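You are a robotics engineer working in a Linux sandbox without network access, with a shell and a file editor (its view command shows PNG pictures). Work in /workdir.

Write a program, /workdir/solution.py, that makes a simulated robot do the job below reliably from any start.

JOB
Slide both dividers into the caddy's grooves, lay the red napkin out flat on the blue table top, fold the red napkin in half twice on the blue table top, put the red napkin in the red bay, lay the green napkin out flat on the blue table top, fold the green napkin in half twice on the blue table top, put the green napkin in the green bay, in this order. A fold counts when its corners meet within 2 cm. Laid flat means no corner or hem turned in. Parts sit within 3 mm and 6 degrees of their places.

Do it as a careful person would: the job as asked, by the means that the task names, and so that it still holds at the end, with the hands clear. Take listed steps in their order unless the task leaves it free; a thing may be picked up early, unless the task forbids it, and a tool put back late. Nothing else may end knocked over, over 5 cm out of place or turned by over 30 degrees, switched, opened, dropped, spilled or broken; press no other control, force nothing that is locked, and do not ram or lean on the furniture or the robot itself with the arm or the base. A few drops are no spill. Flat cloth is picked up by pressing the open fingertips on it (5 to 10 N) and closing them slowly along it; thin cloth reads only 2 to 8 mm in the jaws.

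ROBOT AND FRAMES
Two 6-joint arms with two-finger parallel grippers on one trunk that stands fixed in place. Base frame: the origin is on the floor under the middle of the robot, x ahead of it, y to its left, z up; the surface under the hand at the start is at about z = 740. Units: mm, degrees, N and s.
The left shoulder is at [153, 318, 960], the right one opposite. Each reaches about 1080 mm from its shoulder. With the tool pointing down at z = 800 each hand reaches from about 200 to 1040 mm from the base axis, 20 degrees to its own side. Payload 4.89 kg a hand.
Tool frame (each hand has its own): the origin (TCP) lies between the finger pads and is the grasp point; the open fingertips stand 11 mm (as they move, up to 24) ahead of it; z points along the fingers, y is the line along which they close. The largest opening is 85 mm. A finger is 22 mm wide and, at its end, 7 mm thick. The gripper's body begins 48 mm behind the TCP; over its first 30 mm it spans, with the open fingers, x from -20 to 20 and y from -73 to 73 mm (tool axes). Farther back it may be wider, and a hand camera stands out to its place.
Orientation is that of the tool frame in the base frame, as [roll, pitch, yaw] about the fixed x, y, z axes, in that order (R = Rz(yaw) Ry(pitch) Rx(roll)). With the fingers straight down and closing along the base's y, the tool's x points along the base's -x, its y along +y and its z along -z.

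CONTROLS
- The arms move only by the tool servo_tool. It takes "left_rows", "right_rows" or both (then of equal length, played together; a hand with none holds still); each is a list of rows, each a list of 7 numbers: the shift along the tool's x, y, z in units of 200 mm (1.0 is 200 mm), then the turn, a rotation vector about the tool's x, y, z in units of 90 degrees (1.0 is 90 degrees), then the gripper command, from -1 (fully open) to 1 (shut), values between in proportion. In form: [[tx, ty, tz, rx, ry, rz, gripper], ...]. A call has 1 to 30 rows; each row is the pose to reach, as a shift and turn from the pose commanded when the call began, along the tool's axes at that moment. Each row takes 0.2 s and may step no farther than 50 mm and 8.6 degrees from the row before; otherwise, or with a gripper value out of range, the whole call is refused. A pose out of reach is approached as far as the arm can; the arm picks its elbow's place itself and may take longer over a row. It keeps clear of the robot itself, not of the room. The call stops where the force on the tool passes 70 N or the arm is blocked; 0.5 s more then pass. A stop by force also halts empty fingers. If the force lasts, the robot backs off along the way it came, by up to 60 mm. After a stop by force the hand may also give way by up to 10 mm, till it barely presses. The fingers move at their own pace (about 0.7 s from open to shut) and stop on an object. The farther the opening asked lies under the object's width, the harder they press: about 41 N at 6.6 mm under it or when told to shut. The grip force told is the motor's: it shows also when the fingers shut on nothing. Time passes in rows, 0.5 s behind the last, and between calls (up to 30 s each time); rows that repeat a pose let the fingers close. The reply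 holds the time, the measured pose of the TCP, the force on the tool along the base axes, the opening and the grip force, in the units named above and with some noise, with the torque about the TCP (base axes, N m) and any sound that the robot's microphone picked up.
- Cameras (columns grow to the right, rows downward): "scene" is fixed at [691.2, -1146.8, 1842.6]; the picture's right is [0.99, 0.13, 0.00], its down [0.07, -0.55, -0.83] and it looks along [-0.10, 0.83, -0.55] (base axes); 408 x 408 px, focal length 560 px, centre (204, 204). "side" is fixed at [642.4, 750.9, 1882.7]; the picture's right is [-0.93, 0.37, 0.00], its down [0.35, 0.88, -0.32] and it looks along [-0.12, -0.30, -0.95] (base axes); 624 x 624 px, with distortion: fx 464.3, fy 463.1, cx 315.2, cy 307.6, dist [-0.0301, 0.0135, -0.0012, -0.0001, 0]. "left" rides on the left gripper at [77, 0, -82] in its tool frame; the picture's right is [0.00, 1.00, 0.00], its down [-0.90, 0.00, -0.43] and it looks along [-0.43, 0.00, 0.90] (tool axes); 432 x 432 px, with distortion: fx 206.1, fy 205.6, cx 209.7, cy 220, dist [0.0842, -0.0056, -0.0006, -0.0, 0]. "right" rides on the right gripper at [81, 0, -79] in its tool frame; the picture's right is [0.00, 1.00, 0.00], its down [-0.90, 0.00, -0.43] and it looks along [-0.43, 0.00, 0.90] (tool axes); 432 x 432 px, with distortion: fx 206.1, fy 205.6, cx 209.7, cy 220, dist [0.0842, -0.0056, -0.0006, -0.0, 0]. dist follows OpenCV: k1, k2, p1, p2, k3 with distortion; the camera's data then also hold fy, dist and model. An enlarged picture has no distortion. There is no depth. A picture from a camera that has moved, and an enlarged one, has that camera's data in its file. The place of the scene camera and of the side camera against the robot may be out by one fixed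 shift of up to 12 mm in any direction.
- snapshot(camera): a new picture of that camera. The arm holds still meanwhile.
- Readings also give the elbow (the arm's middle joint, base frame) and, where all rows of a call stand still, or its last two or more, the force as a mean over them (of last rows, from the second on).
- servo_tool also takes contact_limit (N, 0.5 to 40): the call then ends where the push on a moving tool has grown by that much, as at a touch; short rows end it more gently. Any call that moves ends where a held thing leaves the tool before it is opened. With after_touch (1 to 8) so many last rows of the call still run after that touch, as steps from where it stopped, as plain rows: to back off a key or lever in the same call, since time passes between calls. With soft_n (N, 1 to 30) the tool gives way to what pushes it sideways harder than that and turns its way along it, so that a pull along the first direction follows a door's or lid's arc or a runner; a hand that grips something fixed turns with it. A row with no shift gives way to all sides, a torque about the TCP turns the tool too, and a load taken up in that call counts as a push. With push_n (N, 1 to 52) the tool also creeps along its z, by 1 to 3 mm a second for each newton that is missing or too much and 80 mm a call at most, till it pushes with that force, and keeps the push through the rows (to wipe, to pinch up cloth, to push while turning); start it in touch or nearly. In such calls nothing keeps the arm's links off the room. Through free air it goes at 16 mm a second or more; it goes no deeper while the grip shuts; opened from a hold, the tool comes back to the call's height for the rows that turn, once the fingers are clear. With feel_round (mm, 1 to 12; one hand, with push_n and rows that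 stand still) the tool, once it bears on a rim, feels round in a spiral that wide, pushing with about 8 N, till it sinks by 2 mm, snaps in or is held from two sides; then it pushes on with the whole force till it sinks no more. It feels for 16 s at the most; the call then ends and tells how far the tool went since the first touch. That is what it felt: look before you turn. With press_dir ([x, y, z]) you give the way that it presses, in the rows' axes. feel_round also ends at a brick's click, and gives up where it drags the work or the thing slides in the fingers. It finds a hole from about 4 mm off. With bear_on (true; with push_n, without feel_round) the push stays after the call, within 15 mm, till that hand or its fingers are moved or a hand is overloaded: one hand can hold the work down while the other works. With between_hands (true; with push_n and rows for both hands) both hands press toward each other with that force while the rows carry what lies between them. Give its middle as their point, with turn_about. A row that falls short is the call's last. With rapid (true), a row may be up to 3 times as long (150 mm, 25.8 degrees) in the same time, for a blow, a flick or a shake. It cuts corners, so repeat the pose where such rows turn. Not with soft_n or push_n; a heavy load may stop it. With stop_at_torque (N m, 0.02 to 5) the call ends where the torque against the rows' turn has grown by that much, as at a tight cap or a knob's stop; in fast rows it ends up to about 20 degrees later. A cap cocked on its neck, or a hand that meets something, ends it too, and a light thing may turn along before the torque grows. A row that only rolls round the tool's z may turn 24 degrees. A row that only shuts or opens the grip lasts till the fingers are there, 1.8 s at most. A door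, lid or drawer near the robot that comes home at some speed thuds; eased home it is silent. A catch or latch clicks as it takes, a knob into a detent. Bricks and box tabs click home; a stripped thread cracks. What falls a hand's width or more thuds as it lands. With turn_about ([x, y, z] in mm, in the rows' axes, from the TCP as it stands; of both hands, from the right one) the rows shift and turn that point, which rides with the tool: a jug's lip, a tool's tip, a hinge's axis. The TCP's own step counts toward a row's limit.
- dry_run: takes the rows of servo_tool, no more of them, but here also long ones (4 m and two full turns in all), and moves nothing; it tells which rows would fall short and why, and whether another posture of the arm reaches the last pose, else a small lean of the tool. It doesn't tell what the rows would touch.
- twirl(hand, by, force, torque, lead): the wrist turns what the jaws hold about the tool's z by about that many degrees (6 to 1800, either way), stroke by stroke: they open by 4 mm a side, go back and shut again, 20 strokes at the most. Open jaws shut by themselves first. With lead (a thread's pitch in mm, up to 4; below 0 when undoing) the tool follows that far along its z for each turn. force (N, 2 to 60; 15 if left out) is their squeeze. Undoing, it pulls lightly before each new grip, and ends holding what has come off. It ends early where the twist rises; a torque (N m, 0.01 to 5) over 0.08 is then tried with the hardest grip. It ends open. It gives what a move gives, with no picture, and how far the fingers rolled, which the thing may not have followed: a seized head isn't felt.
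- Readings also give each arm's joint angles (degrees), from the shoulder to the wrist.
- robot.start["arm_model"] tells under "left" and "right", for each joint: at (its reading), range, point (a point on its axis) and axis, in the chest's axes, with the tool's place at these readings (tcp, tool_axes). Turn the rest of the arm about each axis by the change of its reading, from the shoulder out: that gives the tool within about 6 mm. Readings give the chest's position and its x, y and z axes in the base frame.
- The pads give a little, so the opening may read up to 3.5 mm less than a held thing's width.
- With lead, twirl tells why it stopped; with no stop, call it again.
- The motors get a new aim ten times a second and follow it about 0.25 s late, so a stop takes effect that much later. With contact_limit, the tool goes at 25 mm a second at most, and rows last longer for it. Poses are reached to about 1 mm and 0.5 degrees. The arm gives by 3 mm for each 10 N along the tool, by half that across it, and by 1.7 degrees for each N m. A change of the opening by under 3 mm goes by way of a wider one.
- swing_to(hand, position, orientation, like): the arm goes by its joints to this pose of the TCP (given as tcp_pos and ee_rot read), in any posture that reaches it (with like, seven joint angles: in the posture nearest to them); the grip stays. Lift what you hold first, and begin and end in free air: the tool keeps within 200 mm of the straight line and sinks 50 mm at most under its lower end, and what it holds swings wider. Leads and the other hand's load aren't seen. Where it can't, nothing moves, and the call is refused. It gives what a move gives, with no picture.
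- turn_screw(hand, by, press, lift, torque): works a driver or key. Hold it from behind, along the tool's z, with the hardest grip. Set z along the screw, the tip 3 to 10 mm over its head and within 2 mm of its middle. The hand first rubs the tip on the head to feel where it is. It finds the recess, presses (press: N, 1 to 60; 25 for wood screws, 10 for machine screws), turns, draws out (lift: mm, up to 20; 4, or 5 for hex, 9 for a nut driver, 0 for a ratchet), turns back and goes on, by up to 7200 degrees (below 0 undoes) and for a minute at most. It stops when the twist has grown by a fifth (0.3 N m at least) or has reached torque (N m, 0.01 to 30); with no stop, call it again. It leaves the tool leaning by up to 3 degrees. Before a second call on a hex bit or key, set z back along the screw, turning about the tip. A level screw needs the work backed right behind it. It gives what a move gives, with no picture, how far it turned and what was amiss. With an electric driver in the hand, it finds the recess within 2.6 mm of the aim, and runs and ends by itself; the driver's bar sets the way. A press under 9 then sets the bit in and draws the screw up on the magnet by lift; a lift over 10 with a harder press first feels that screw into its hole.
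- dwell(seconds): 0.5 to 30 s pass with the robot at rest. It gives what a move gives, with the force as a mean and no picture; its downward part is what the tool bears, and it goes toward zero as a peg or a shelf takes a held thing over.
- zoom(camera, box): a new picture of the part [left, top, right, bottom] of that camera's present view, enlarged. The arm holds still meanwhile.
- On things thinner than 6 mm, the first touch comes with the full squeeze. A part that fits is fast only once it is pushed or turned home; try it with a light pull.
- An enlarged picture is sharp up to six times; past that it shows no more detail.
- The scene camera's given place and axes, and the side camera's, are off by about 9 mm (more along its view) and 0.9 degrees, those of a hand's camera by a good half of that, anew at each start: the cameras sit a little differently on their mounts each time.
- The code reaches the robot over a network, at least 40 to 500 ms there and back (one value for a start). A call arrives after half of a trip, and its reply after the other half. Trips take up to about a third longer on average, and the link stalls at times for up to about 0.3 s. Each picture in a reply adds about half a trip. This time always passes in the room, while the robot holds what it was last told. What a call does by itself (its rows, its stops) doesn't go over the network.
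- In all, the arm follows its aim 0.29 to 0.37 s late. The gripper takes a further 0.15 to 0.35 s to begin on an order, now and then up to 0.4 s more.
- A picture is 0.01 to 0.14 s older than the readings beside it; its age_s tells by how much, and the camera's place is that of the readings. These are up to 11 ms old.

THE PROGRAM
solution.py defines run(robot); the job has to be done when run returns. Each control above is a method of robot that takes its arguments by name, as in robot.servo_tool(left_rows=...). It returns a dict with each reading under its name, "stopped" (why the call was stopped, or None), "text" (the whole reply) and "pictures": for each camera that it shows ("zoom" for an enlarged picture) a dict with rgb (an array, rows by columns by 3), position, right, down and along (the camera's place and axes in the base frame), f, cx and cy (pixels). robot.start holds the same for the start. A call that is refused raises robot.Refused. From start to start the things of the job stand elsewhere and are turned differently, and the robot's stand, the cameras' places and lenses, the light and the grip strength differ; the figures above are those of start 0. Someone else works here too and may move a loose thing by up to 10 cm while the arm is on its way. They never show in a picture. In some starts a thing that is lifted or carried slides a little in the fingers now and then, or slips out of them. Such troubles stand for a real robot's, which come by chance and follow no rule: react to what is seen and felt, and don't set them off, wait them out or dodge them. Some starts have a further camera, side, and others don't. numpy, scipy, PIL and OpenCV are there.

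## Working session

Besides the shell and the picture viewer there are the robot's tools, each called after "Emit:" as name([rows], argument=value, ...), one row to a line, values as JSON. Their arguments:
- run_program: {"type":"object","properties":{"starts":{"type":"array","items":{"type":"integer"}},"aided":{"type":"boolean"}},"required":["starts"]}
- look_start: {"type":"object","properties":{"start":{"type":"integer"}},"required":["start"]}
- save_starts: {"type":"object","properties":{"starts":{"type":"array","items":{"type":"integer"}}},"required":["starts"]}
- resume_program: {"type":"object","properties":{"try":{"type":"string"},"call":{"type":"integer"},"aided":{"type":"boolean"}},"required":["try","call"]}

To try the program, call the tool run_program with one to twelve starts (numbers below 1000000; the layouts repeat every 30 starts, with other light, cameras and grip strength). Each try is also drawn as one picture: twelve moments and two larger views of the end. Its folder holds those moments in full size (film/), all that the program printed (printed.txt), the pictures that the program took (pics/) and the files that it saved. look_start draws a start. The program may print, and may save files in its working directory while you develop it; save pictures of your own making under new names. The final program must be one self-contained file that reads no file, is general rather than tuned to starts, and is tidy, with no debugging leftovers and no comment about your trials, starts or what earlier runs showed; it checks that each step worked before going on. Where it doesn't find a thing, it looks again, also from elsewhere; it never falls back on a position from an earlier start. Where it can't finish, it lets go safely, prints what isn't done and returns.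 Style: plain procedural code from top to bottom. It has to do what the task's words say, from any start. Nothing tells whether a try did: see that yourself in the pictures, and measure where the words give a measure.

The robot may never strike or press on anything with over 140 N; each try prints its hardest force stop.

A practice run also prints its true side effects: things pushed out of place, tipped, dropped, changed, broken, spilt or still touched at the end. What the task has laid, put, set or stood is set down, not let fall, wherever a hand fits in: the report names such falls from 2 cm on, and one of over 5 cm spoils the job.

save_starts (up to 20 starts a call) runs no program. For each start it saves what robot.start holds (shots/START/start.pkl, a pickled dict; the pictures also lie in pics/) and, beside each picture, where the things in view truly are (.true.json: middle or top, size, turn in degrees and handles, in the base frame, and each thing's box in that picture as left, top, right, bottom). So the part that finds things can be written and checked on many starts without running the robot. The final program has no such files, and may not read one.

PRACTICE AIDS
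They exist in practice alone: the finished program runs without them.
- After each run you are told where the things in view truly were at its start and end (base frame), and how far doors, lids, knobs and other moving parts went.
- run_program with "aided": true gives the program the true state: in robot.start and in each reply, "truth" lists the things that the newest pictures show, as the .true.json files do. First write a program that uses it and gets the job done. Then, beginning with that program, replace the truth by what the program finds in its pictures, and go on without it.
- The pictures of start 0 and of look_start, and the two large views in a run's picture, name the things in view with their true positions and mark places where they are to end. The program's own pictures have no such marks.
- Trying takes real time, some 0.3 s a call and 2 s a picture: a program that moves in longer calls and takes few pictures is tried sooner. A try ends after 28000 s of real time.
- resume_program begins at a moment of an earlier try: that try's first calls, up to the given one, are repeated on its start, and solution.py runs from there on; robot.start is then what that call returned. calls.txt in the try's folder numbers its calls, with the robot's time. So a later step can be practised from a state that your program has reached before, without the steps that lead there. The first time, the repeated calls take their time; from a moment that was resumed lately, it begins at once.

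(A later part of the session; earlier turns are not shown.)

```bash
cd /workdir && ls && wc -l src/*.py e.py && cat src/i_fold.py
```

```text
brief.py
corners.py
dv.py
e.py
e034.py
e_fold.py
kin.py
last.sh
lib0.py
lib1.py
mk.sh
mock.py
mont.py
off.py
per0.py
pics
runs
seq.py
shots
solution.py
src
src_033
src_045
src_046
start0
t1.py
tab.py
v
views.py
  178 src/a_motion.py
   80 src/b_camera.py
  149 src/c_caddy.py
   58 src/d_table.py
   60 src/dev.py
  279 src/e_divider.py
  122 src/f_cloth.py
  112 src/g_handle.py
  214 src/h_napkin.py
  118 src/i_fold.py
   21 e.py
 1391 total
# ---------------------------------------------------------------- folding and stowing

def fold_once(colour, view):
    """Pinch the flat napkin up along its middle and lay it over. Returns a view of the strip, or None."""
    left, right = midline(view)
    axis = heading(left - right)
    left, right = left - 14 * towards(axis), right + 14 * towards(axis)
    trace('fold 1 at', left, right)
    if not pinch({'left': spot(left, axis - 180), 'right': spot(right, axis)}, 36):
        return None
    gap, edge = norm(left - right), world['table'][0][0]
    if not carry(abreast(gap, ((left + right) / 2, 165, axis), ((edge - 30, 345), 165, 90, -25, 0)), 25):
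        return None
    state('hang 1')
    if not carry(abreast(gap, ((edge - 20, 345), 30, 90, -25, 0), ((edge + 15, 345), 18, 90, -25, 0),
                         ((edge + 185, 345), 12, 90, -25, 0), ((edge + 205, 345), 9, 90, -25, 0)), 18):
        return None
    go_all(HANDS, to(opening=20, by=(0, 0, 4)), to(), to(by=(8, 0, 3)), to(by=(25, 0, 2)), to(by=(5, 0, 50)), step=8)
    park('right')
    view = look('left', colour, (480, 345), 380)
    show('strip', view); state('strip')
    return view if view and is_box(view, 90, (NAPKIN, NAPKIN / 2), 25, 25) else None


def close_on_ridge(spots, opening):
    """Shut the fingers on a ridge of cloth without pressing on the table. Returns whether they are well shut."""
    for attempt in range(5):
        if attempt:
            lean = {hand: 12 * (-1) ** attempt * towards(yaw + 90) for hand, (_, yaw, _) in spots.items()}
            go_all(spots, to(opening=opening), to())
            move({hand: [to(spots[hand][0] - lean[hand] / 4, world['z'] + 3, lean=lean[hand]),
                         to(spots[hand][0] - lean[hand] / 2)] for hand in spots}, step=3)
        for _ in range(2):
            move({hand: finger_path(place, [opening], -V.get('over', 4)) for hand, place in spots.items()})
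        if not attempt: snap('ridge')
        tighten(spots, move({hand: finger_path(place, [*np.linspace(opening, 0, 4), *[0] * 6], -V.get('over', 4)) for hand, place in spots.items()}))
        trace('note', 'w%s' % [reading(hand, 'gripper_width') for hand in HANDS])
        snap('shut')
        spots = {hand: place for hand, place in spots.items() if reading(hand, 'gripper_width') > 5.8}
        if not spots:
            return True
    return False


def fold_again(colour, view):
    """Gather the strip up across its middle and draw it over the table's edge. Returns a view of the packet, or None."""
    left, right = midline(view)
    middle, axis, gap = (left + right) / 2, heading(left - right) % 360, 127
    trace('fold 2 at', left, right)
    spots = {'left': spot(middle + gap / 2 * towards(axis), axis - 180), 'right': spot(middle - gap / 2 * towards(axis), axis)}
    wide, narrow = V.get('w2', (84, 24))
    if move(abreast(gap + 40, (middle, 160, axis))) or not hover(spots, wide):
        return None
    sweep(spots, wide, narrow); state('gathered')
    close_on_ridge(spots, narrow); state('shut')
    free = NAPKIN / 2 - wide / 2 + 6
    if not carry(abreast(gap, (middle, free + 37, axis)), 20):
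        return None
    state('hang')
    swing = [(middle + (vec(400, 290) - middle) * part, 150, axis + (90 - axis) * part) for part in np.arange(1, 10) / 9]
    edge = world['table'][0][0]
    if not carry(abreast(gap, *swing, ((edge - 17, 290), 140, 90, -25, 0), ((edge - 17, 290), 20, 90, -25, 0)), 20):
        return None
    lean = V.get('end lean', 0)
    if not carry(abreast(gap, ((edge + 11, 290), 13, 90, -25, 0), ((edge + 71, 290), 10, 90, -25, 0),
                         ((edge + free + 55, 290), 8, 90, lean, 0), ((edge + free + 75, 290), 6, 90, lean, 0)), 15):
        return None
    state('laid')
    go_all(HANDS, to(opening=40, by=(0, 0, 3)), to(), to(), to(by=(0, 0, 30)), to(by=(0, 0, 50)), step=10)
    park('right')
    view = look('left', colour, (480, 290), 260)
    show('packet', view); state('packet')
    return view if view and is_box(view, 0, (NAPKIN / 2, NAPKIN / 2), 50, 50) else None


def scoop(foot, axis, lean=35, opening=50):
    """Take the packet's closed edge: one fingertip slides up to it on the table, the other comes down on it."""
    along, sine, cosine = towards(axis), np.sin(np.radians(lean)), np.cos(np.radians(lean))

    def way(*stages):
        return [to(foot + (ahead - wide / 2 * cosine - tip_rise(wide) * sine) * along,
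                   world['z'] + height + 1.5 + (7 + wide / 2) * sine - tip_rise(wide) * cosine, axis - 90, -lean * along, wide)
                for ahead, height, wide in stages]

    if go('left', *way((55, 100, opening), (55, 30, opening), (50, 3, opening))):
        return False
    settle('left', within=1.0)
    snap('before', ['left'])
    go('left', *way((48, -1, opening), (6, -1, opening)), step=6)
    snap('under', ['left'])
    tighten(['left'], go('left', *way(*[(2 + 4 * part, 0, opening * part) for part in (*np.linspace(1, 0, 9), 0, 0)])))
    state('scooped'); snap('scooped', ['left'])
    trace('note', 's%s' % reading('left', 'gripper_width'))
    return holds_cloth('left', least=1.5)


def stow(colour, view):
    """Take the folded napkin by its last crease and draw it over the wall into its bay."""
    z, (middle, axis, sizes) = world['z'], view['box']
    along = towards(axis)
    foot = middle + (sizes[0] / 2 - V.get('foot', 20)) * along
    bay, turn = bay_middle(world['caddy'], colour)[:2], wrap(world['caddy'][3], -90, 180)
    if not scoop(foot, axis, V.get('slant', 35)):
        return False
    if not carry({'left': [to(foot - 30 * along, z + 60, lean=-15 * along), to(foot - 80 * along, z + 150, lean=(0, 0)), to(z=z + 220)]}, 25):
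        return False
    state('hang')
    way = [to(bay + ahead * towards(turn), z + height, turn - 90)
           for ahead, height in ((-122, 220), (-122, 145), (-85, 142), (-45, 122), (-12, 85), (5, 45), (15, 20), (60, 16))]
    if not (carry({'left': way[:1]}, 30) and carry({'left': way[1:]}, 15)):
        return False
    state('in')
    go('left', to(opening=30, by=(0, 0, 2)), to(), to(), to(by=(0, 0, 25)), step=8)
    go('left', to(opening=44, by=(0, 0, 25)), to(by=(0, 0, 80)))
    show('bay', look('left', colour, bay, 260)); state('bay')
    return True
```

```bash
cd /workdir && cat src/h_napkin.py
```

```text
# ---------------------------------------------------------------- laying a napkin out

def find_napkin(colour):
    """Find a napkin on the table and look at it closely. Returns the view, or None."""
    for attempt in range(3):
        view = survey(attempt)
        view = view and cloth_view(view['picture'], colour, *world['table'], 2.0)
        if view:
            low, high = view['outline'].min(0), view['outline'].max(0)
            view = look('left', colour, (low + high) / 2, (high - low).max() + 80)
        if view:
            return view
    return None


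def corner_spot(hand, corner, inset):
    """A pinch across a corner's diagonal in which the inner finger stays this far from the tip."""
    point = corner['tip'] + inset * towards(corner['inward'])
    yaw = corner['inward'] + (90 if hand == 'left' else -90)
    return spot(point, wrist_yaw(hand, point, yaw), -towards(corner['inward']))


def far_end(view, origin):
    """The corner of the napkin that is farthest from a point, with the lengths of its hems that lie free."""
    tip = view['outline'][np.argmax(norm(view['outline'] - origin))]
    for corner in find_corners(view):
        if norm(corner['tip'] - tip) < 25 and corner['score'] > 0.75:
            return dict(corner, hems=hem_lengths(view, corner))
    near = view['mask'] & (norm(view['places'] - tip) < 60)
    return dict(tip=tip, inward=heading(view['places'][near].mean(0) - tip), hems=vec(0, 0))


def first_corner(view):
    """The surest corner that lies free, or else the heap's most outlying point."""
    for corner in find_corners(view):
        if corner['score'] > 0.84:
            return dict(corner, hems=hem_lengths(view, corner))
    return far_end(view, view['middle'])


def find_tail(colour, corner):
    """Trail the napkin from one corner after another until the opposite one lies wide open. Returns that, or None."""
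    for attempt in range(4):
        along, inside, opening = V['grab'][min(attempt, 1)] if corner['hems'][0] > 50 else (28, 28, 30)
        point = corner['tip'] + along * towards(corner['inward'] - 45) + inside * towards(corner['inward'] + 45)
        trace('note', f'g{along}/{opening}')
        if not pinch({'left': spot(point, wrist_yaw('left', point, corner['inward'] + 90))}, opening) or not trail('left'):
            return None
        view = look('right', colour, (500, 290), 360, 45)
        show('kite', view)
        if not view:
            return None
        corner = far_end(view, aim['left'][:2])
        trace('note', 'L%d' % norm(corner['tip'] - aim['left'][:2]), corner['hems'].round())
        if corner['hems'].min() > 42 and norm(corner['tip'] - aim['left'][:2]) > 310:
            return dict(corner, gap=norm(vec(NAPKIN - along, NAPKIN - inside)) - 78 - opening / 4)
        park('right')
        go('left', to(opening=40), to(), to(z=world['z'] + 130))
    return None


def find_apex(colour, tail):
    """Take the tail too and lay the napkin down as a triangle. Returns the corner at its top."""
    z, half = world['z'], tail['gap'] / 2
    if not pinch({'right': corner_spot('right', tail, 76)}, 52):
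        return None
    if not carry({'left': [to(by=(-15, -25, 100)), to((760, 310 + half), z + 260, 0), to((760, 330 + half))],
                  'right': [to(z=z + 100), to((760, 330 - half), z + 260, 0)]}, 35):
        return None
    for x, y, height in V['tri']:
        if not carry({hand: [to((x, y + side * half), z + height)] for hand, side in (('left', 1), ('right', -1))}, 30):
            return None
    go('left', to(opening=30), to(by=(0, 0, 60)))
    view = look('left', colour, (x + 120, 380), 360)
    show('triangle', view)
    if not view:
        return None
    top = view['outline'][np.argmax(view['outline'][:, 0])]
    apexes = [corner for corner in find_corners(view) if norm(corner['tip'] - top) < 30] + [hem_corner(view, top)]
    apexes = [apex for apex in apexes if apex and 205 < norm(apex['tip'] - aim['right'][:2]) < 300]
    trace('apexes', apexes)
    return apexes[0] if apexes else None


def lay_out(gap, far):
    """Lift the napkin by two corners and draw it out, so that these end at its far side or at its near side."""
    z, edge = world['z'], world['table'][0][0]
    turn, start = (45, 400) if far else (135, 700)
    between = aim['left'][:2] - aim['right'][:2]
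    halfway = aim['right'][:2] + np.clip(norm(between), 180, gap - 6) * towards((heading(between) + 90) / 2)
    if not carry({'left': [to(halfway, z + 125), to((start, 345 + gap / 2), z + 320, -turn)],
                  'right': [to(z=z + 125), to((start, 345 - gap / 2), z + 320, turn)]}, 35):
        return False
    if far:
        way = ((-45, 320, -25), (-40, 130, -25), (50, 90, -20), (275, 60, 0), (305, 35, 0), (322, 20, 0), (322, 6, 0))
    else:
        way = ((415, 320, 0), (410, 275, 0), (300, 225, 0), (130, 40, 0), (95, 20, 0), (95, 6, 0))
    if not carry({hand: [to((edge + ahead, 345 + side * gap / 2), z + height, lean=(lean, 0)) for ahead, height, lean in way]
                  for hand, side in (('left', 1), ('right', -1))}, 30):
        return False
    smooth_out({'left': towards(turn), 'right': towards(-turn)}, 50)
    park('right')
    return True


def spread_out(colour, view):
    """Starting from one free corner, get hold of the opposite one, then of one beside that, and lay the napkin out."""
    tail = find_tail(colour, first_corner(view))
    apex = tail and find_apex(colour, tail)
    return bool(apex) and pinch({'left': corner_spot('left', apex, 67)}, 42) and lay_out(196, far=True)


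def lay_again(left, right, far):
    """Take the spread napkin by two corners and lay it out anew."""
    spots = {'left': corner_spot('left', left, 67), 'right': corner_spot('right', right, 67)}
    if not far:
        spots = {hand: spot(point, wrist_yaw(hand, point, yaw + 180), slide) for hand, (point, yaw, slide) in spots.items()}
    move({hand: [to(point + (0, 30 if hand == 'left' else -30), world['z'] + 200, yaw)] for hand, (point, yaw, _) in spots.items()})
    return pinch(spots, 42) and lay_out(202, far)


def uncurl(corner):
    """Take a corner that stands up and bend its crease the other way. Returns whether there was such a corner."""
    z, inward = world['z'], towards(corner['inward'])
    hinge = corner['tip'] + max(corner['short'], 20) * inward
    yaw = wrist_yaw('left', hinge, corner['inward'] - 90)
    go('left', to(hinge + 8 * inward, z + 70, yaw, (0, 0), 44), to(z=z + 35))
    settle('left', within=0.7)
    go('left', to(z=z + 5 - tip_rise(44)), step=8)
    go('left', to(hinge + inward, z + 5, opening=0), to(), to(), to(), step=2)
    caught = holds_cloth('left')
    trace('uncurl', reading('left', 'gripper_width'))
    if caught:
        arc = [to(hinge + ahead * inward, z + height) for ahead, height in ((20, 32), (45, 42), (75, 25))]
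        go('left', *arc, to(hinge + 85 * inward, z + 1.5), to(), *arc[::-1], to(opening=24), to(), to(hinge - 15 * inward), step=10)
    go('left', to(z=z + 60))
    return caught


def rub_out(corner):
    """Push the cloth inward over a corner that is tucked under, so that it comes out, and draw it back."""
    inward = towards(corner['inward'])
    place = spot(corner['tip'] + max(50, corner['short'] * 2) * inward, wrist_yaw('left', corner['tip'], corner['inward'] - 90))
    if hover({'left': place}, 10):
        go('left', *finger_path(place, [10], 1.5), step=4)
        go('left', to(by=vec(60 * inward, 0)), to(by=vec(-65 * inward, 0)), to(by=(0, 0, 30)), step=8)
    trace('rubbed')


def mend_corner(colour, corner, tries):
    """Look at a corner of the spread napkin from above and turn it out if need be. Returns it if it lies flat."""
    near, inward = corner['tip'], corner['inward']
    for attempt in range(tries + 1):
        view = look('left', colour, near + 46 * towards(inward), 240, wrist_yaw('left', near, inward))
        corner = view and hem_corner(view, near)
        show('corner', view); trace('corner', corner)
        if not corner or corner['short'] > 42 or corner['short'] < 9 or attempt == tries:
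            break
        if not uncurl(corner):
            rub_out(corner)
    return corner if corner and corner['short'] < 9 else None


def is_box(view, axis, sizes, over, under):
    """Whether the napkin's outline fills a box of about these sizes."""
    view['box'] = box = fit_box(view, axis)
    trace('box', box, view['area'] * NAPKIN ** 2 / np.prod(box[2]))
    fits = ((box[2] < vec(sizes) + over) & (box[2] > vec(sizes) - under)).all()
    return fits and view['area'] * NAPKIN ** 2 > 0.93 * np.prod(box[2])


def box_corners(view, *turns):
    """Corners of the box round a spread napkin, by the headings that lead inward from them."""
    middle, axis, sizes = view['box']
    return [dict(tip=middle - norm(sizes) / 2 * towards(axis + turn), inward=axis + turn) for turn in turns]


def even_out(colour):
    """Lay the spread napkin anew by its sound corners until all of it lies flat. Returns a view of it, or None."""
    far = True
    for _ in range(3):
        view = look('left', colour, (540, 345), 420)
        show('laid', view)
        if not view or view['area'] < 0.8:
            return None
        square = is_box(view, 0, (NAPKIN, NAPKIN), 15, 12) and view['area'] > 0.96
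        turns = [(-45, 45), (-135, 135)][::1 if far else -1]
        trailing = [mend_corner(colour, corner, 2) for corner in box_corners(view, *turns[0])]
        if not all(trailing):
            return None
        if square and all(mend_corner(colour, corner, 0) for corner in box_corners(view, *turns[1])):
            view = look('left', colour, view['box'][0], 420)
            show('flat', view)
            return view if view and is_box(view, 0, (NAPKIN, NAPKIN), 15, 12) else None
        far = not far
        if not lay_again(*trailing, far):
            return None
    return None


def lay_flat(colour):
    """Lay a napkin out flat. Returns a view of it, or None."""
    for _ in range(V.get('tries', 6)):
        view = find_napkin(colour)
        show('heap', view)
        if not view:
            return None
        view = spread_out(colour, view) and even_out(colour)
        if view:
            return view
        put_down()
    return None
```

```bash
cd /workdir && cat src/g_handle.py && cat e.py && cat src/dev.py
```

```text
# ---------------------------------------------------------------- handling cloth

def spot(point, yaw, slide=(0, 0)):
    """Where a pinch ends. With slide, one finger stays at the point and the other opens that way."""
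    return vec(point), yaw, vec(slide)


def finger_path(place, openings, depth):
    """Waypoints that keep the fingertips this deep under the cloth's face while the opening changes."""
    point, yaw, slide = place
    return [to(point + slide * opening / 2, world['z'] + 1 - depth - tip_rise(opening), yaw, (0, 0), opening)
            for opening in openings]


def holds_cloth(*hands, least=0.5):
    return all(reading(hand, 'gripper_width') > least for hand in hands)


def hover(spots, opening, height=70):
    """Bring the open fingertips just over their spots. Returns whether they got there."""
    if move({hand: finger_path(place, [opening], -height) + finger_path(place, [opening], -10)
             for hand, place in spots.items()}):
        return False
    settle(*spots, within=1.0)
    return True


def sweep(spots, opening, end):
    """Press the open fingertips on the cloth with about 7 N and close them along it. Returns why they stopped."""
    move({hand: finger_path(place, [opening], 2.5) for hand, place in spots.items()}, step=4.5)
    depth = {hand: 2.5 + np.clip((7 - reading(hand, 'force')[2]) / 2.5, -4, 2) for hand in spots}
    openings = np.linspace(opening, end, int((opening - end) / 5) + 1)
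    stopped = move({hand: finger_path(place, openings, depth[hand]) for hand, place in spots.items()})
    trace('shut', {hand: (round(depth[hand], 1), reading(hand, 'force')[2], reading(hand, 'gripper_width'), reading(hand, 'grip_force')) for hand in spots})
    return stopped


def tighten(hands, stopped=None):
    """Shut again the hands whose grip has not come to its full force."""
    for _ in range(2):
        loose = [hand for hand in hands if stopped or reading(hand, 'grip_force') < 15]
        if loose:
            stopped = go_all(loose, to(opening=4), to(opening=0), to(), to())
            trace('again', {hand: (reading(hand, 'gripper_width'), reading(hand, 'grip_force')) for hand in loose})


def pinch(spots, opening, tries=3):
    """Pinch the cloth up at a spot for each hand. Returns whether every hand has cloth."""
    for height in (70, 20, 20)[:tries]:
        if not hover(spots, opening, height):
            return False
        tighten(spots, sweep(spots, opening, 0))
        spots = {hand: place for hand, place in spots.items() if not holds_cloth(hand, least=1.0)}
        if not spots:
            return True
        go_all(spots, to(opening=opening), to(by=(0, 0, 20)))
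        opening += 6
    return False


def carry(ways, step):
    """Move hands that hold cloth. Returns whether they got there and still hold it."""
    stopped = move(ways, step=step)
    trace('carried', {hand: (aim[hand][:3].round().tolist(), reading(hand, 'gripper_width')) for hand in ways})
    return not stopped and holds_cloth(*ways)


def abreast(gap, *poses):
    """Ways for both hands side by side. A pose is the middle, the height, the heading from right to left and a lean."""
    return {hand: [to(vec(middle) + side * gap / 2 * towards(axis), world['z'] + height, axis - 90 - 90 * side, lean or (0, 0))
                   for middle, height, axis, *lean in poses] for hand, side in (('left', 1), ('right', -1))}


def smooth_out(slides, opening=48, pull=0):
    """Undo a pinch: open the fingers on the table, with the inner one still, so that the cloth is spread again."""
    spots = {hand: spot(aim[hand][:2], aim[hand][3], slide) for hand, slide in slides.items()}
    move({hand: finger_path(place, [0], 1.5) for hand, place in spots.items()}, step=3)
    move({hand: finger_path(place, np.repeat(np.arange(6, opening + 1, 6), 2), 2) for hand, place in spots.items()})
    if pull:
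        move({hand: [to(by=vec(pull * slide, 0))] for hand, slide in slides.items()}, step=4)
    go_all(slides, to(by=(0, 0, 12)), to(by=(0, 0, 60)), step=15)


def trail(hand):
    """Lift the cloth that one hand holds clear of the table and draw it out along it. Returns whether it still holds."""
    z = world['z']
    start, end = (vec(410, 240), vec(690, 510)) if hand == 'left' else (vec(720, 260), vec(410, 440))
    clear = vec(max(aim[hand][0], 430), np.clip(aim[hand][1], 260, 520))
    yaw = -45 + V.get('twist', 0) if hand == 'left' else 60
    lift = [to(z=max(aim[hand][2], z + 160)), to(clear, z + 400, lean=(0, 0)), to(start, z + 390, yaw), *[to()] * 4]
    lay = [to(start + part * (end - start), z + height) for part, height in ((0.02, 345), (0.86, 40), (1, 6))]
    return carry({hand: lift}, 40) and carry({hand: lay}, 35)


def put_down():
    """Lay whatever cloth the hands hold on the table, let go of it and rise clear."""
    holding = [hand for hand in HANDS if aim[hand][6] < 5 and holds_cloth(hand, least=0.3)]
    lifted = [hand for hand in holding if aim[hand][2] > world['z'] + 25 or not on_table(aim[hand][:2], 60)]
    trace('put down', holding, lifted)
    if lifted and not all(on_table(aim[hand][:2], 60) for hand in holding):
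        go_all(HANDS, to(z=world['z'] + 340), to(by=(140, 0, 0), lean=(0, 0)), step=30)
    for hand in HANDS:
        if [hand] != lifted[:1]:
            go(hand, to(opening=40), to(), to(z=max(aim[hand][2], world['z'] + 130)))
            if lifted:
                park(hand)
    if lifted:
        trail(lifted[0])
        go(lifted[0], to(opening=40), to(), to(), to(z=max(aim[lifted[0]][2], world['z'] + 130)))
    park('right')


def run(robot):
    begin(robot); n = run_number(); V['cap'] = 950; V['tries'] = 2
    ok = find_bearings(); trace('bearings', ok, world['caddy'], world['table'].tolist())
    try:
        home = []
        for c in SIDE:
            ok = fit_divider(c, home); trace('fitted', c, ok); home += [c] * ok
        for k, colour in enumerate(SIDE):
            V['colour'] = colour
            V['tri'] = (((760, 330, 222), (700, 332, 197), (620, 336, 178), (540, 340, 160), (470, 345, 95), (405, 345, 28), (390, 345, 6)),
                        ((700, 330, 260), (700, 330, 222), (660, 332, 190), (630, 335, 150), (590, 340, 90), (520, 345, 20), (500, 345, 6)),
                        ((760, 330, 222), (660, 332, 190), (700, 335, 160), (720, 340, 120), (640, 345, 70), (540, 345, 20), (520, 345, 6)))[(n + k) % 3]
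            g = ((62, 22, 36), (62, 22, 28), (28, 28, 30), (45, 18, 28))
            V['grab'] = (g[n % 4], g[n // 4 % 3 + 1]) if k else (g[0], g[1])
            V['end lean'] = (0, 15)[n % 2]; V['slant'] = (35, 25)[n // 2 % 2]; V['w2'] = ((84, 24), (84, 18), (70, 22))[n // 4 % 3]
            log('VARIANT', V)
            view = lay_flat(colour)
            view = view and fold_once(colour, view)
            view = view and fold_again(colour, view)
            if not (view and stow(colour, view)) and not k: dump(colour)
    except Timeout: print('cap')
import time, pickle, os, re
T0 = time.time()
V = {}
_play = play
class Timeout(Exception): pass
def play(paths, **options):
    if world['reply']['clock'] > V.get('cap', 1e9): raise Timeout()
    r = _play(paths, **options)
    if r and 'as was asked' not in r:
        log('   STOP', round(world['reply']['clock'], 1), r, '|', ' | '.join(l for l in world['reply']['text'].split('\n') if 'reach' in l or 'stops so far' in l)[:300])
    return r
_photo = photo
PICS = []
def photo(hand, points=None):
    p = _photo(hand, points)
    PICS.append(p); return p
def begin(robot):
    world['robot'] = robot; world['reply'] = robot.start
    if 'left_tcp_pos' not in world['reply']: world['reply'] = robot.dwell(seconds=0.5)
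    for h in HANDS:
        take_stock(h)
        if aim[h][6] < 12: aim[h][6] = 0
        note_camera(h, robot.start['pictures'].get(h) or robot.snapshot(camera=h)['pictures'][h])
_log = open('log.txt', 'w')
def log(*a): print(*a, file=_log, flush=True)
np.set_printoptions(precision=1, suppress=True, linewidth=200, legacy='1.25')
def things(name): return [t for t in world['reply'].get('truth', []) if t['name'] == name]
def nap():
    t = things(V.get('colour', 'red') + ' napkin')
    return (np.array(t[0]['own_corners']).astype(int).tolist(), t[0]['lies_open'], t[0]['top_z']) if t else None
def trace(tag, *a):
    log(round(world['reply']['clock']), f'[{round(time.time()-T0)}]', tag, *[np.round(v, 2) if isinstance(v, (float, np.ndarray)) else v for v in a])
    if tag in ('divider', 'probe'): log('      truth', [(t['centre'], t['yaw'], t.get('tilt')) for t in things('divider')])
    if tag in ('carried', 'shut'): log('      ', nap())
SHOWN = []
def show(tag, view):
    world['reply'] = world['robot'].dwell(seconds=0.5)
    SHOWN.append(tag); name = f'{len(SHOWN):02d}_{tag}'
    pickle.dump(dict(picture=PICS[-1], colour=V.get('colour'), truth=nap(), world={k: v for k, v in world.items() if k not in ('robot', 'reply', 'empty caddy')}, box=view and (view['origin'], view['places'][-1, -1]), aim=dict(aim)), open(name + '.pkl', 'wb'))
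    trace('VIEW ' + name, view and round(view['area'], 2), view and [(c['tip'].round().tolist(), round(c['inward']), round(c['score'], 2)) for c in find_corners(view)]); log('      ', nap())
def restore(path):
    d = pickle.load(open('/workdir/runs/' + path, 'rb')); world.update(d['world']); V['colour'] = d['colour']; return d
def run_number(): return int(re.findall(r'start(\d+)', os.getcwd())[-1])
def peek(tag, centre, size=110, hand='left'):
    show(tag, look(hand, V['colour'], centre, size, aim[hand][3])); print(tag, nap())
def spread_of():
    t = nap()
    if not t: return None
    c = np.array(t[0], float); d = norm(c[:, None] - c[None])
    return np.sort(d[np.triu_indices(4, 1)]).round().tolist(), t[1], t[2]
def state(tag): log('STATE', round(world['reply']['clock']), tag, *((nap()[0], spread_of()[0][-1], nap()[2]) if nap() else ()), [reading(h, 'gripper_width') for h in HANDS if aim[h][6] < 5])
SNAPS = []
def snap(tag, hands=HANDS):
    for h in hands:
        p = _photo(h, [aim[h][:3] + vec(i, j, k) for i in (-35, 35) for j in (-35, 35) for k in (-5, 45)])
        SNAPS.append(tag); cv2.imwrite(f'snap{len(SNAPS):02d}_{tag}_{h[0]}.png', p['rgb'][..., ::-1])
def dump(colour):
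    put_down(); view = find_napkin(colour)
    if view and pinch({'left': spot(view['middle'], 0)}, 60):
        go('left', to(z=1090), to(bay_middle(world['caddy'], colour)[:2]), to(z=790), to(opening=30), to(), to(z=950))
```

```bash
cd /workdir && cat src/a_motion.py src/b_camera.py src/f_cloth.py src/d_table.py
```

```text
import cv2
import numpy as np
from scipy import ndimage, optimize
from scipy.spatial.transform import Rotation

HANDS = ('left', 'right')
SHOULDER = {'left': np.array([60.0, 420.0, 960.0]), 'right': np.array([60.0, -420.0, 960.0])}
TIP = 24.0  # the shut fingertips stand this far ahead of the TCP

world = {}  # the robot, its last reply and what has been measured
aim = {}    # per hand: fingertip x, y, z, yaw, lean along x, lean along y, opening
told = {}   # per hand: the tool pose last commanded


# ---------------------------------------------------------------- geometry

def vec(*parts):
    return np.hstack(parts).astype(float)


def norm(v):
    return np.linalg.norm(v, axis=-1)


def unit(v):
    return np.asarray(v, float) / norm(v)


def cross(a, b):
    return a[..., 0] * b[..., 1] - a[..., 1] * b[..., 0]


def heading(v):
    return np.degrees(np.arctan2(v[1], v[0]))


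def towards(angle):
    return vec(np.cos(np.radians(angle)), np.sin(np.radians(angle)))


def wrap(angle, low=-180, period=360):
    return (angle - low) % period + low


# ---------------------------------------------------------------- moving

def reading(hand, name):
    return world['reply'][f'{hand}_{name}']


def measured_pose(hand):
    turn = Rotation.from_euler('xyz', reading(hand, 'ee_rot'), degrees=True)
    return vec(reading(hand, 'tcp_pos')), turn.as_matrix()


def tip_rise(opening):
    """How far open fingertips stand behind shut ones."""
    return TIP + 32.6 - np.sqrt(57.15 ** 2 - (opening / 2 - 4.9) ** 2)


def leaning(lean):
    return Rotation.from_rotvec([lean[1], -lean[0], 0], degrees=True)


def wrist_middle(hand, place):
    """The yaw at which the wrist is in the middle of its range, with the hand at this place."""
    out = place - SHOULDER[hand][:2]
    return heading(out) + np.degrees(np.arcsin(127 / norm(out))) * (1 if hand == 'left' else -1)


def wrist_yaw(hand, place, yaw):
    """The yaw, or the nearest to it, that the wrist can take at this place."""
    middle = wrist_middle(hand, place)
    return middle + np.clip(wrap(yaw - middle), -163, 163)


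def tool_pose(hand, goal):
    """The TCP pose for an aim. The hand leans outward where it would not reach upright."""
    out = goal[:2] - SHOULDER[hand][:2]
    tilts = np.radians(np.arange(0, 35, 0.25))
    ahead = np.sqrt(out @ out - 127 ** 2) - 266 * np.sin(tilts) - 100 * np.cos(tilts)
    above = goal[2] + 266 * np.cos(tilts) - 100 * np.sin(tilts) - SHOULDER[hand][2]
    need = np.degrees(tilts[np.argmax(vec(np.hypot(ahead, above)[:-1], 0) < 810)])
    lean = goal[4:6] + (unit(out) * max(0, need - goal[4:6] @ unit(out)) if need else 0)
    yaw = np.clip(goal[3], *(wrist_middle(hand, goal[:2]) + vec(-166, 166)))
    axes = (leaning(lean) * Rotation.from_euler('z', yaw, degrees=True)).as_matrix() * [-1, 1, -1]
    return goal[:3] - axes[:, 2] * TIP, axes


def take_stock(hand):
    """Make the aim what the arm really does."""
    told[hand] = place, axes = measured_pose(hand)
    fingers = axes[:, 2]
    lean = fingers[:2] / max(norm(fingers[:2]), 1e-9) * np.degrees(np.arccos(min(1, -fingers[2])))
    upright = leaning(lean).inv().apply(axes[:, 1])
    joints = reading(hand, 'joint angles')
    wound = (joints[6] - joints[0]) * (1 if hand == 'left' else -1)
    opening = aim[hand][6] if hand in aim else min(85, reading(hand, 'gripper_width'))
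    aim[hand] = vec(place + fingers * TIP, wrap(heading(upright) - 90, wound - 180), lean, opening)


def play(paths, **options):
    """Run the hands through lists of aims. Returns why they ended early, or None."""
    for first in range(0, len(next(iter(paths.values()))), 30):
        rows = {}
        for hand, path in paths.items():
            start, start_axes = told[hand]
            rows[hand + '_rows'] = []
            for aim[hand] in path[first:first + 30]:
                told[hand] = place, axes = tool_pose(hand, aim[hand])
                turn = Rotation.from_matrix(start_axes.T @ axes).as_rotvec(degrees=True)
                grip = np.clip(1 - 2 * aim[hand][6] / 85, -1, 1)
                rows[hand + '_rows'].append(vec(start_axes.T @ (place - start) / 200, turn / 90, grip).tolist())
        world['reply'] = world['robot'].servo_tool(**rows, **options)
        short = 'out of reach' in world['reply']['text']
        if world['reply']['stopped'] or short:
            for hand in paths:
                take_stock(hand)
            return world['reply']['stopped'] or 'out of reach'
    return None


def to(at=None, z=None, yaw=None, lean=None, opening=None, by=None):
    """A waypoint; what is left out stays as it is."""
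    return dict(at=at, z=z, yaw=yaw, lean=lean, opening=opening, by=by)


def reached(start, waypoint):
    goal = start.copy()
    for key, part in (('at', slice(0, 2)), ('z', 2), ('yaw', 3), ('lean', slice(4, 6)), ('opening', 6)):
        if waypoint[key] is not None:
            goal[part] = waypoint[key]
    if waypoint['by'] is not None:
        goal[:3] += waypoint['by']
    return goal


def rows_allowed(hand, path):
    poses = [tool_pose(hand, goal) for goal in path]
    return all(norm(a[0] - b[0]) < 47 and Rotation.from_matrix(a[1].T @ b[1]).magnitude() < np.radians(7.8)
               for a, b in zip(poses, poses[1:]))


def move(ways, step=45, **options):
    """Move the hands together through their waypoints, by at most step mm a row."""
    paths = {hand: [aim[hand]] for hand in ways}
    for k in range(max(map(len, ways.values()))):
        legs = {hand: (paths[hand][-1], reached(paths[hand][-1], way[k] if k < len(way) else to()))
                for hand, way in ways.items()}
        count = max(1, *(int(np.ceil(norm(b[:3] - a[:3]) / step - 1e-6)) for a, b in legs.values()))
        while not all(rows_allowed(hand, np.linspace(a, b, count + 1)) for hand, (a, b) in legs.items()):
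            count += 1
        for hand, (a, b) in legs.items():
            paths[hand] += list(np.linspace(a, b, count + 1)[1:])
    return play({hand: path[1:] for hand, path in paths.items()}, **options)


def go(hand, *waypoints, **options):
    return move({hand: waypoints}, **options)


def go_all(hands, *waypoints, **options):
    return move({hand: waypoints for hand in hands}, **options)


def settle(*hands, within=0.4):
    """Take out the small difference between the aims and the measured poses."""
    goals = {hand: [aim[hand]] for hand in hands}
    for _ in range(4):
        for hand in hands:
            take_stock(hand)
        errors = [norm(aim[hand][:3] - goals[hand][0][:3]) for hand in hands]
        if max(errors) < within:
            aim.update({hand: goals[hand][0] for hand in hands})
            return
        play(goals)


# ---------------------------------------------------------------- cameras

def project(picture, points):
    local = (np.asarray(points, float) - picture['position']) @ picture['axes']
    return local[..., :2] / np.maximum(local[..., 2:], 1e-3) * picture['f'] + picture['centre']


def corrected(picture, error):
    """The picture with its camera shifted and turned by the error of the mount."""
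    return dict(picture, position=picture['position'] + picture['axes'] @ error[:3],
                axes=picture['axes'] @ Rotation.from_rotvec(error[3:], degrees=True).as_matrix())


def camera_data(shot):
    return dict(rgb=np.ascontiguousarray(shot['rgb']), position=vec(shot['position']), f=shot['f'],
                axes=np.array([shot['right'], shot['down'], shot['along']], float).T, centre=vec(shot['cx'], shot['cy']) - 0.5)


def note_camera(hand, shot):
    """Keep the hand camera's data in the tool's frame."""
    place, axes = measured_pose(hand)
    camera = camera_data(shot)
    world['camera', hand] = dict(camera, position=axes.T @ (camera['position'] - place), axes=axes.T @ camera['axes'])
    world['error', hand] = np.zeros(6)


def photo(hand, points=None):
    """An enlarged picture of the hand camera that takes in these points, or else its whole view."""
    camera = world['camera', hand]
    width = len(camera['rgb'])
    box = [0, 0, width, width]
    place, axes = measured_pose(hand)
    if points is not None:
        pixels = np.clip(project(camera, (np.asarray(points) - place) @ axes), 0, width)
        half = np.clip(np.ptp(pixels, axis=0).max() / 2 + 4, 30, width / 2)
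        middle = np.clip((pixels.min(0) + pixels.max(0)) / 2, half, width - half)
        box = [int(v) for v in vec(middle - half, middle + half)]
    shot = world['robot'].zoom(camera=hand, box=box)['pictures']['zoom']
    picture = corrected(camera_data(shot), world['error', hand])
    picture['fingers'] = project(picture, place + axes @ vec(15, 0, TIP - tip_rise(aim[hand][6])))[1]
    return picture


def square(centre, size, z):
    return [vec(vec(centre) + size / 2 * vec(i, j), z) for i in (-1, 1) for j in (-1, 1)]


def on_plane(picture, pixels, z):
    """Where the rays through these pixels meet the level plane at height z."""
    flat = (np.asarray(pixels, float) - picture['centre']) / picture['f']
    rays = flat @ picture['axes'][:, :2].T + picture['axes'][:, 2]
    return picture['position'][:2] + rays[..., :2] * (z - picture['position'][2]) / rays[..., 2:]


def top_view(picture, low, high, z, step=1.0):
    """The picture redrawn from straight above on the plane at height z; rows run along x."""
    x, y = np.meshgrid(np.arange(low[0], high[0], step), np.arange(low[1], high[1], step), indexing='ij')
    pixels = project(picture, np.stack([x, y, np.full(x.shape, z)], -1)).astype(np.float32)
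    rgb = cv2.remap(picture['rgb'].astype(np.float32), pixels[..., 0], pixels[..., 1], cv2.INTER_LINEAR,
                    borderMode=cv2.BORDER_REPLICATE)
    seen = ((pixels >= 0) & (pixels <= len(picture['rgb']) - 1)).all(-1)
    return dict(rgb=rgb, seen=seen, origin=vec(low), step=step, places=np.stack([x, y], -1), pixels=pixels)


def sample(view, layer, points):
    index = (np.asarray(points) - view['origin']) / view['step']
    return ndimage.map_coordinates(layer, [index[..., 0], index[..., 1]], order=1, mode='nearest')


def largest(mask):
    labels, count = ndimage.label(mask)
    return labels == 1 + np.argmax(np.bincount(labels.ravel(), minlength=2)[1:]) if count else mask


def outline(mask):
    """The outer border of a mask as (column, row) pairs."""
    borders = cv2.findContours(mask.astype(np.uint8), cv2.RETR_EXTERNAL, cv2.CHAIN_APPROX_NONE)[0]
    return max(borders, key=len)[:, 0].astype(float)


# ---------------------------------------------------------------- seeing a napkin

NAPKIN, CHECK = 300, 11.5  # the side of a napkin and of one of its checks


def cloth_view(picture, colour, low, high, step=1.0):
    """A top view of the table with the mask and the outline of one napkin, or None if it is not there."""
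    view = top_view(picture, low, high, world['z'] + 1, step)
    view['seen'] &= (view['pixels'][..., 1] < picture['fingers']) & on_table(view['places'], 2)
    view['seen'] &= cv2.remap(caddy_pixels(picture, 3), view['pixels'], None, cv2.INTER_NEAREST) == 0
    tint = felt_colour(view['rgb'], colour) * view['seen']
    dyed = ndimage.binary_opening(tint > 0.2, np.ones((int(4 / step), int(4 / step))))
    if dyed.sum() * step ** 2 < 500:
        return None
    mask = ((warmth(view) > 0.09) | (tint > 0.25)) & (tint > -0.25) & view['seen']
    mask &= ndimage.distance_transform_edt(~dyed) * step < 19
    mask = ndimage.binary_opening(ndimage.binary_fill_holes(ndimage.binary_closing(mask)))
    view['mask'] = mask = largest(mask)
    view['ink'] = -np.log(view['rgb'][..., 1 if colour == 'red' else 0] + 10)
    view['area'] = mask.sum() * step ** 2 / NAPKIN ** 2
    view['middle'] = view['places'][mask].mean(0)
    border = ndimage.gaussian_filter1d(outline(mask)[:, ::-1] * step + view['origin'], 1 / step, axis=0, mode='wrap')
    run = vec(0, np.cumsum(norm(np.diff(border, axis=0))))
    view['outline'] = np.stack([np.interp(np.arange(0, run[-1]), run, border[:, k]) for k in (0, 1)], 1)
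    return view


def look(hand, colour, centre, size, yaw=0):
    """Look at a square of the table from above."""
    height = max(size / 1.1, 240)
    place = vec(centre) + (77 - 0.19 * height) * towards(yaw)
    go(hand, to(z=max(aim[hand][2], world['z'] + 100)), to(place, world['z'] + height - 106, yaw, (0, 0), 85))
    picture = photo(hand, square(centre, size, world['z']))
    return cloth_view(picture, colour, vec(centre) - size * 0.6, vec(centre) + size * 0.6)


def fit_line(points):
    middle = points.mean(0)
    direction = np.linalg.svd(points - middle, full_matrices=False)[2][0]
    return middle, direction * np.sign(direction @ (points[-1] - points[0]))


def meeting_point(view, index, steps):
    """Where the outline's two straight stretches on either side of a point would meet, and their two directions."""
    border = view['outline']
    (p, one), (q, other) = (fit_line(border[(index + way * steps) % len(border)]) for way in (1, -1))
    if abs(cross(one, other)) < 0.75:
        return None, None
    return p + one * cross(q - p, other) / cross(one, other), np.array([one, other])


def hem_corner(view, near):
    """The corner that two long hems make about the point near, and by how much the cloth ends short of it."""
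    tip, hems = meeting_point(view, np.argmin(norm(view['outline'] - near)), np.arange(38, 88))
    if tip is None:
        return None
    return dict(tip=tip, inward=heading(hems.sum(0)), short=norm(view['outline'] - tip).min())


def hem_lengths(view, corner):
    """How far the outline runs straight on from a corner, on its right and on its left."""
    lengths = []
    for turn in (-45, 45):
        offsets = view['outline'] - corner['tip']
        index = np.argmin(norm(offsets - 12 * towards(corner['inward'] + turn)))
        way = np.sign(norm(offsets[(index + 5) % len(offsets)]) - norm(offsets[index - 5]))
        run = offsets[(index + int(way or 1) * np.arange(280)) % len(offsets)]
        bent = [abs(cross(unit(run[k] - run[0]), run[:k] - run[0])).max() > 2 + k / 60 for k in range(10, 280, 3)]
        lengths.append(norm(run[10 + 3 * np.argmax(bent + [True]) - 3]))
    return vec(lengths)


def match_checks(view, tip, hems):
    """How well the three by three checks at a tip match those at a napkin's corner."""
    first, second = np.meshgrid(*[(np.arange(12) + 0.5) / 4] * 2, indexing='ij')
    matches = []
    for sizes in np.dstack(np.meshgrid(*[CHECK * vec(0.78, 0.89, 1, 1.1)] * 2)).reshape(-1, 2, 1):
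        ink = sample(view, view['ink'], tip + np.dstack([first, second]) @ (hems * sizes))
        for odd in ((0, 0), (0, 1), (1, 0), (1, 1)):
            pattern = (first.astype(int) + odd[0]) % 2 + (second.astype(int) + odd[1]) % 2
            matches.append(np.corrcoef(ink.ravel(), pattern.ravel())[0, 1])
    return max(matches)


def find_corners(view):
    """The napkin's own corners that lie free on the table, the surest first."""
    border = view['outline']
    before, after = np.roll(border, 12, 0) - border, np.roll(border, -12, 0) - border
    sense = np.sign(cross(border, np.roll(border, -1, 0)).sum())
    angles = np.degrees(np.arctan2(cross(after, before) * sense, (before * after).sum(1))) % 360
    corners = []
    for index in np.flatnonzero((angles == ndimage.minimum_filter1d(angles, 15, mode='wrap')) & (angles < 130)):
        fits = []
        for reach in (16, 30):
            tip, hems = meeting_point(view, index, np.arange(3, reach))
            if tip is not None and norm(tip - border[index]) < 6:
                fits.append(dict(tip=tip, inward=heading(hems.sum(0)), score=match_checks(view, tip, hems)))
        corners += sorted(fits, key=lambda fit: -fit['score'])[:1]
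    return sorted((corner for corner in corners if corner['score'] > 0.6), key=lambda corner: -corner['score'])


def fit_box(view, axis):
    """The napkin's outline as a box: its middle, its heading near axis, and its sizes along and across that."""
    axis = wrap(cv2.minAreaRect(view['outline'].astype(np.float32))[2], axis - 45, 90)
    axes = np.array([towards(axis), towards(axis + 90)])
    low, high = np.percentile(view['outline'] @ axes.T, [10, 90], axis=0)
    return (low + high) / 2 @ axes, axis, high - low


def midline(view):
    """The two ends of the line that parts a flat napkin or a strip in half, the one to the box's left first."""
    ends = []
    middle, axis, sizes = view['box']
    along, across = towards(axis), towards(axis + 90)
    ahead, aside = (view['outline'] - middle) @ along, (view['outline'] - middle) @ across
    for side in (1, -1):
        near = (side * aside > sizes[1] / 2 - 75) & (side * aside < sizes[1] / 2 - 25)
        half = (np.median(ahead[near & (ahead > 0)]) + np.median(ahead[near & (ahead < 0)])) / 2
        ends.append(middle + half * along + np.median(aside[(abs(ahead - half) < 20) & (side * aside > 0)]) * across)
    return ends


# ---------------------------------------------------------------- the table

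AREA = vec(250, -250), vec(1000, 950)  # what is searched in front of the robot


def warmth(view):
    """About 0 on the blue table, 0.2 on white cloth and 0.4 on wood, whatever the camera's colour cast."""
    red, green, blue = np.moveaxis(cv2.GaussianBlur(view['rgb'], (0, 0), 0.6) + 3, -1, 0)
    warm = (red - blue) / (red + blue) + 0.15 * np.clip((red - 240) / 15, 0, 1)
    lit = view['seen'] & (green > 0.4 * np.median(green[view['seen']])) & (green < 1.35 * blue)
    bluest = np.percentile(warm[lit], 10)
    return warm - np.median(warm[lit & (warm < bluest + 0.08)])


def on_table(places, margin=0):
    return ((places > world['table'][0] + margin) & (places < world['table'][1] - margin)).all(-1)


def park(hand):
    side = 1 if hand == 'left' else -1
    go(hand, to(z=max(aim[hand][2], world['z'] + 130), lean=(0, 0)))
    go(hand, to((440, 130 + 480 * side), world['z'] + 320, 0, (0, 0)))


def survey(attempt=0):
    """A top view of the whole table with the left camera. Notes its edges and the caddy, and returns it, or None."""
    if aim['right'][1] > -300:
        park('right')
    place = vec(520, 350) + [(0, 0), (-30, -110), (-30, 110)][attempt % 3]
    go('left', to(z=max(aim['left'][2], world['z'] + 260)), to(place, world['z'] + 480, 0, (0, 0), 85))
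    picture = photo('left')
    view = top_view(picture, *AREA, world['z'], 3.0)
    view['picture'] = picture
    view['bare'] = largest(ndimage.binary_opening((warmth(view) < 0.09) & view['seen'], iterations=2))
    if view['bare'].sum() * view['step'] ** 2 < 100000:
        return None
    world['table'] = np.percentile(view['places'][view['bare']], [0.1, 99.9], axis=0)
    caddy = spot_caddy(view)
    if 'caddy' not in world and caddy is not None:
        world['caddy'] = caddy
    return view


def find_bearings():
    """Measure the table, the caddy and both hand cameras."""
    world['z'] = 740.0
    for attempt in range(3):
        world.pop('caddy', None)
        if survey(attempt) is not None and 'caddy' in world and calibrate('left'):
            park('left')
            done = calibrate('right')
            park('right')
            if done and check_caddy():
                world['empty caddy'] = caddy_view()
                return True
    return False
```

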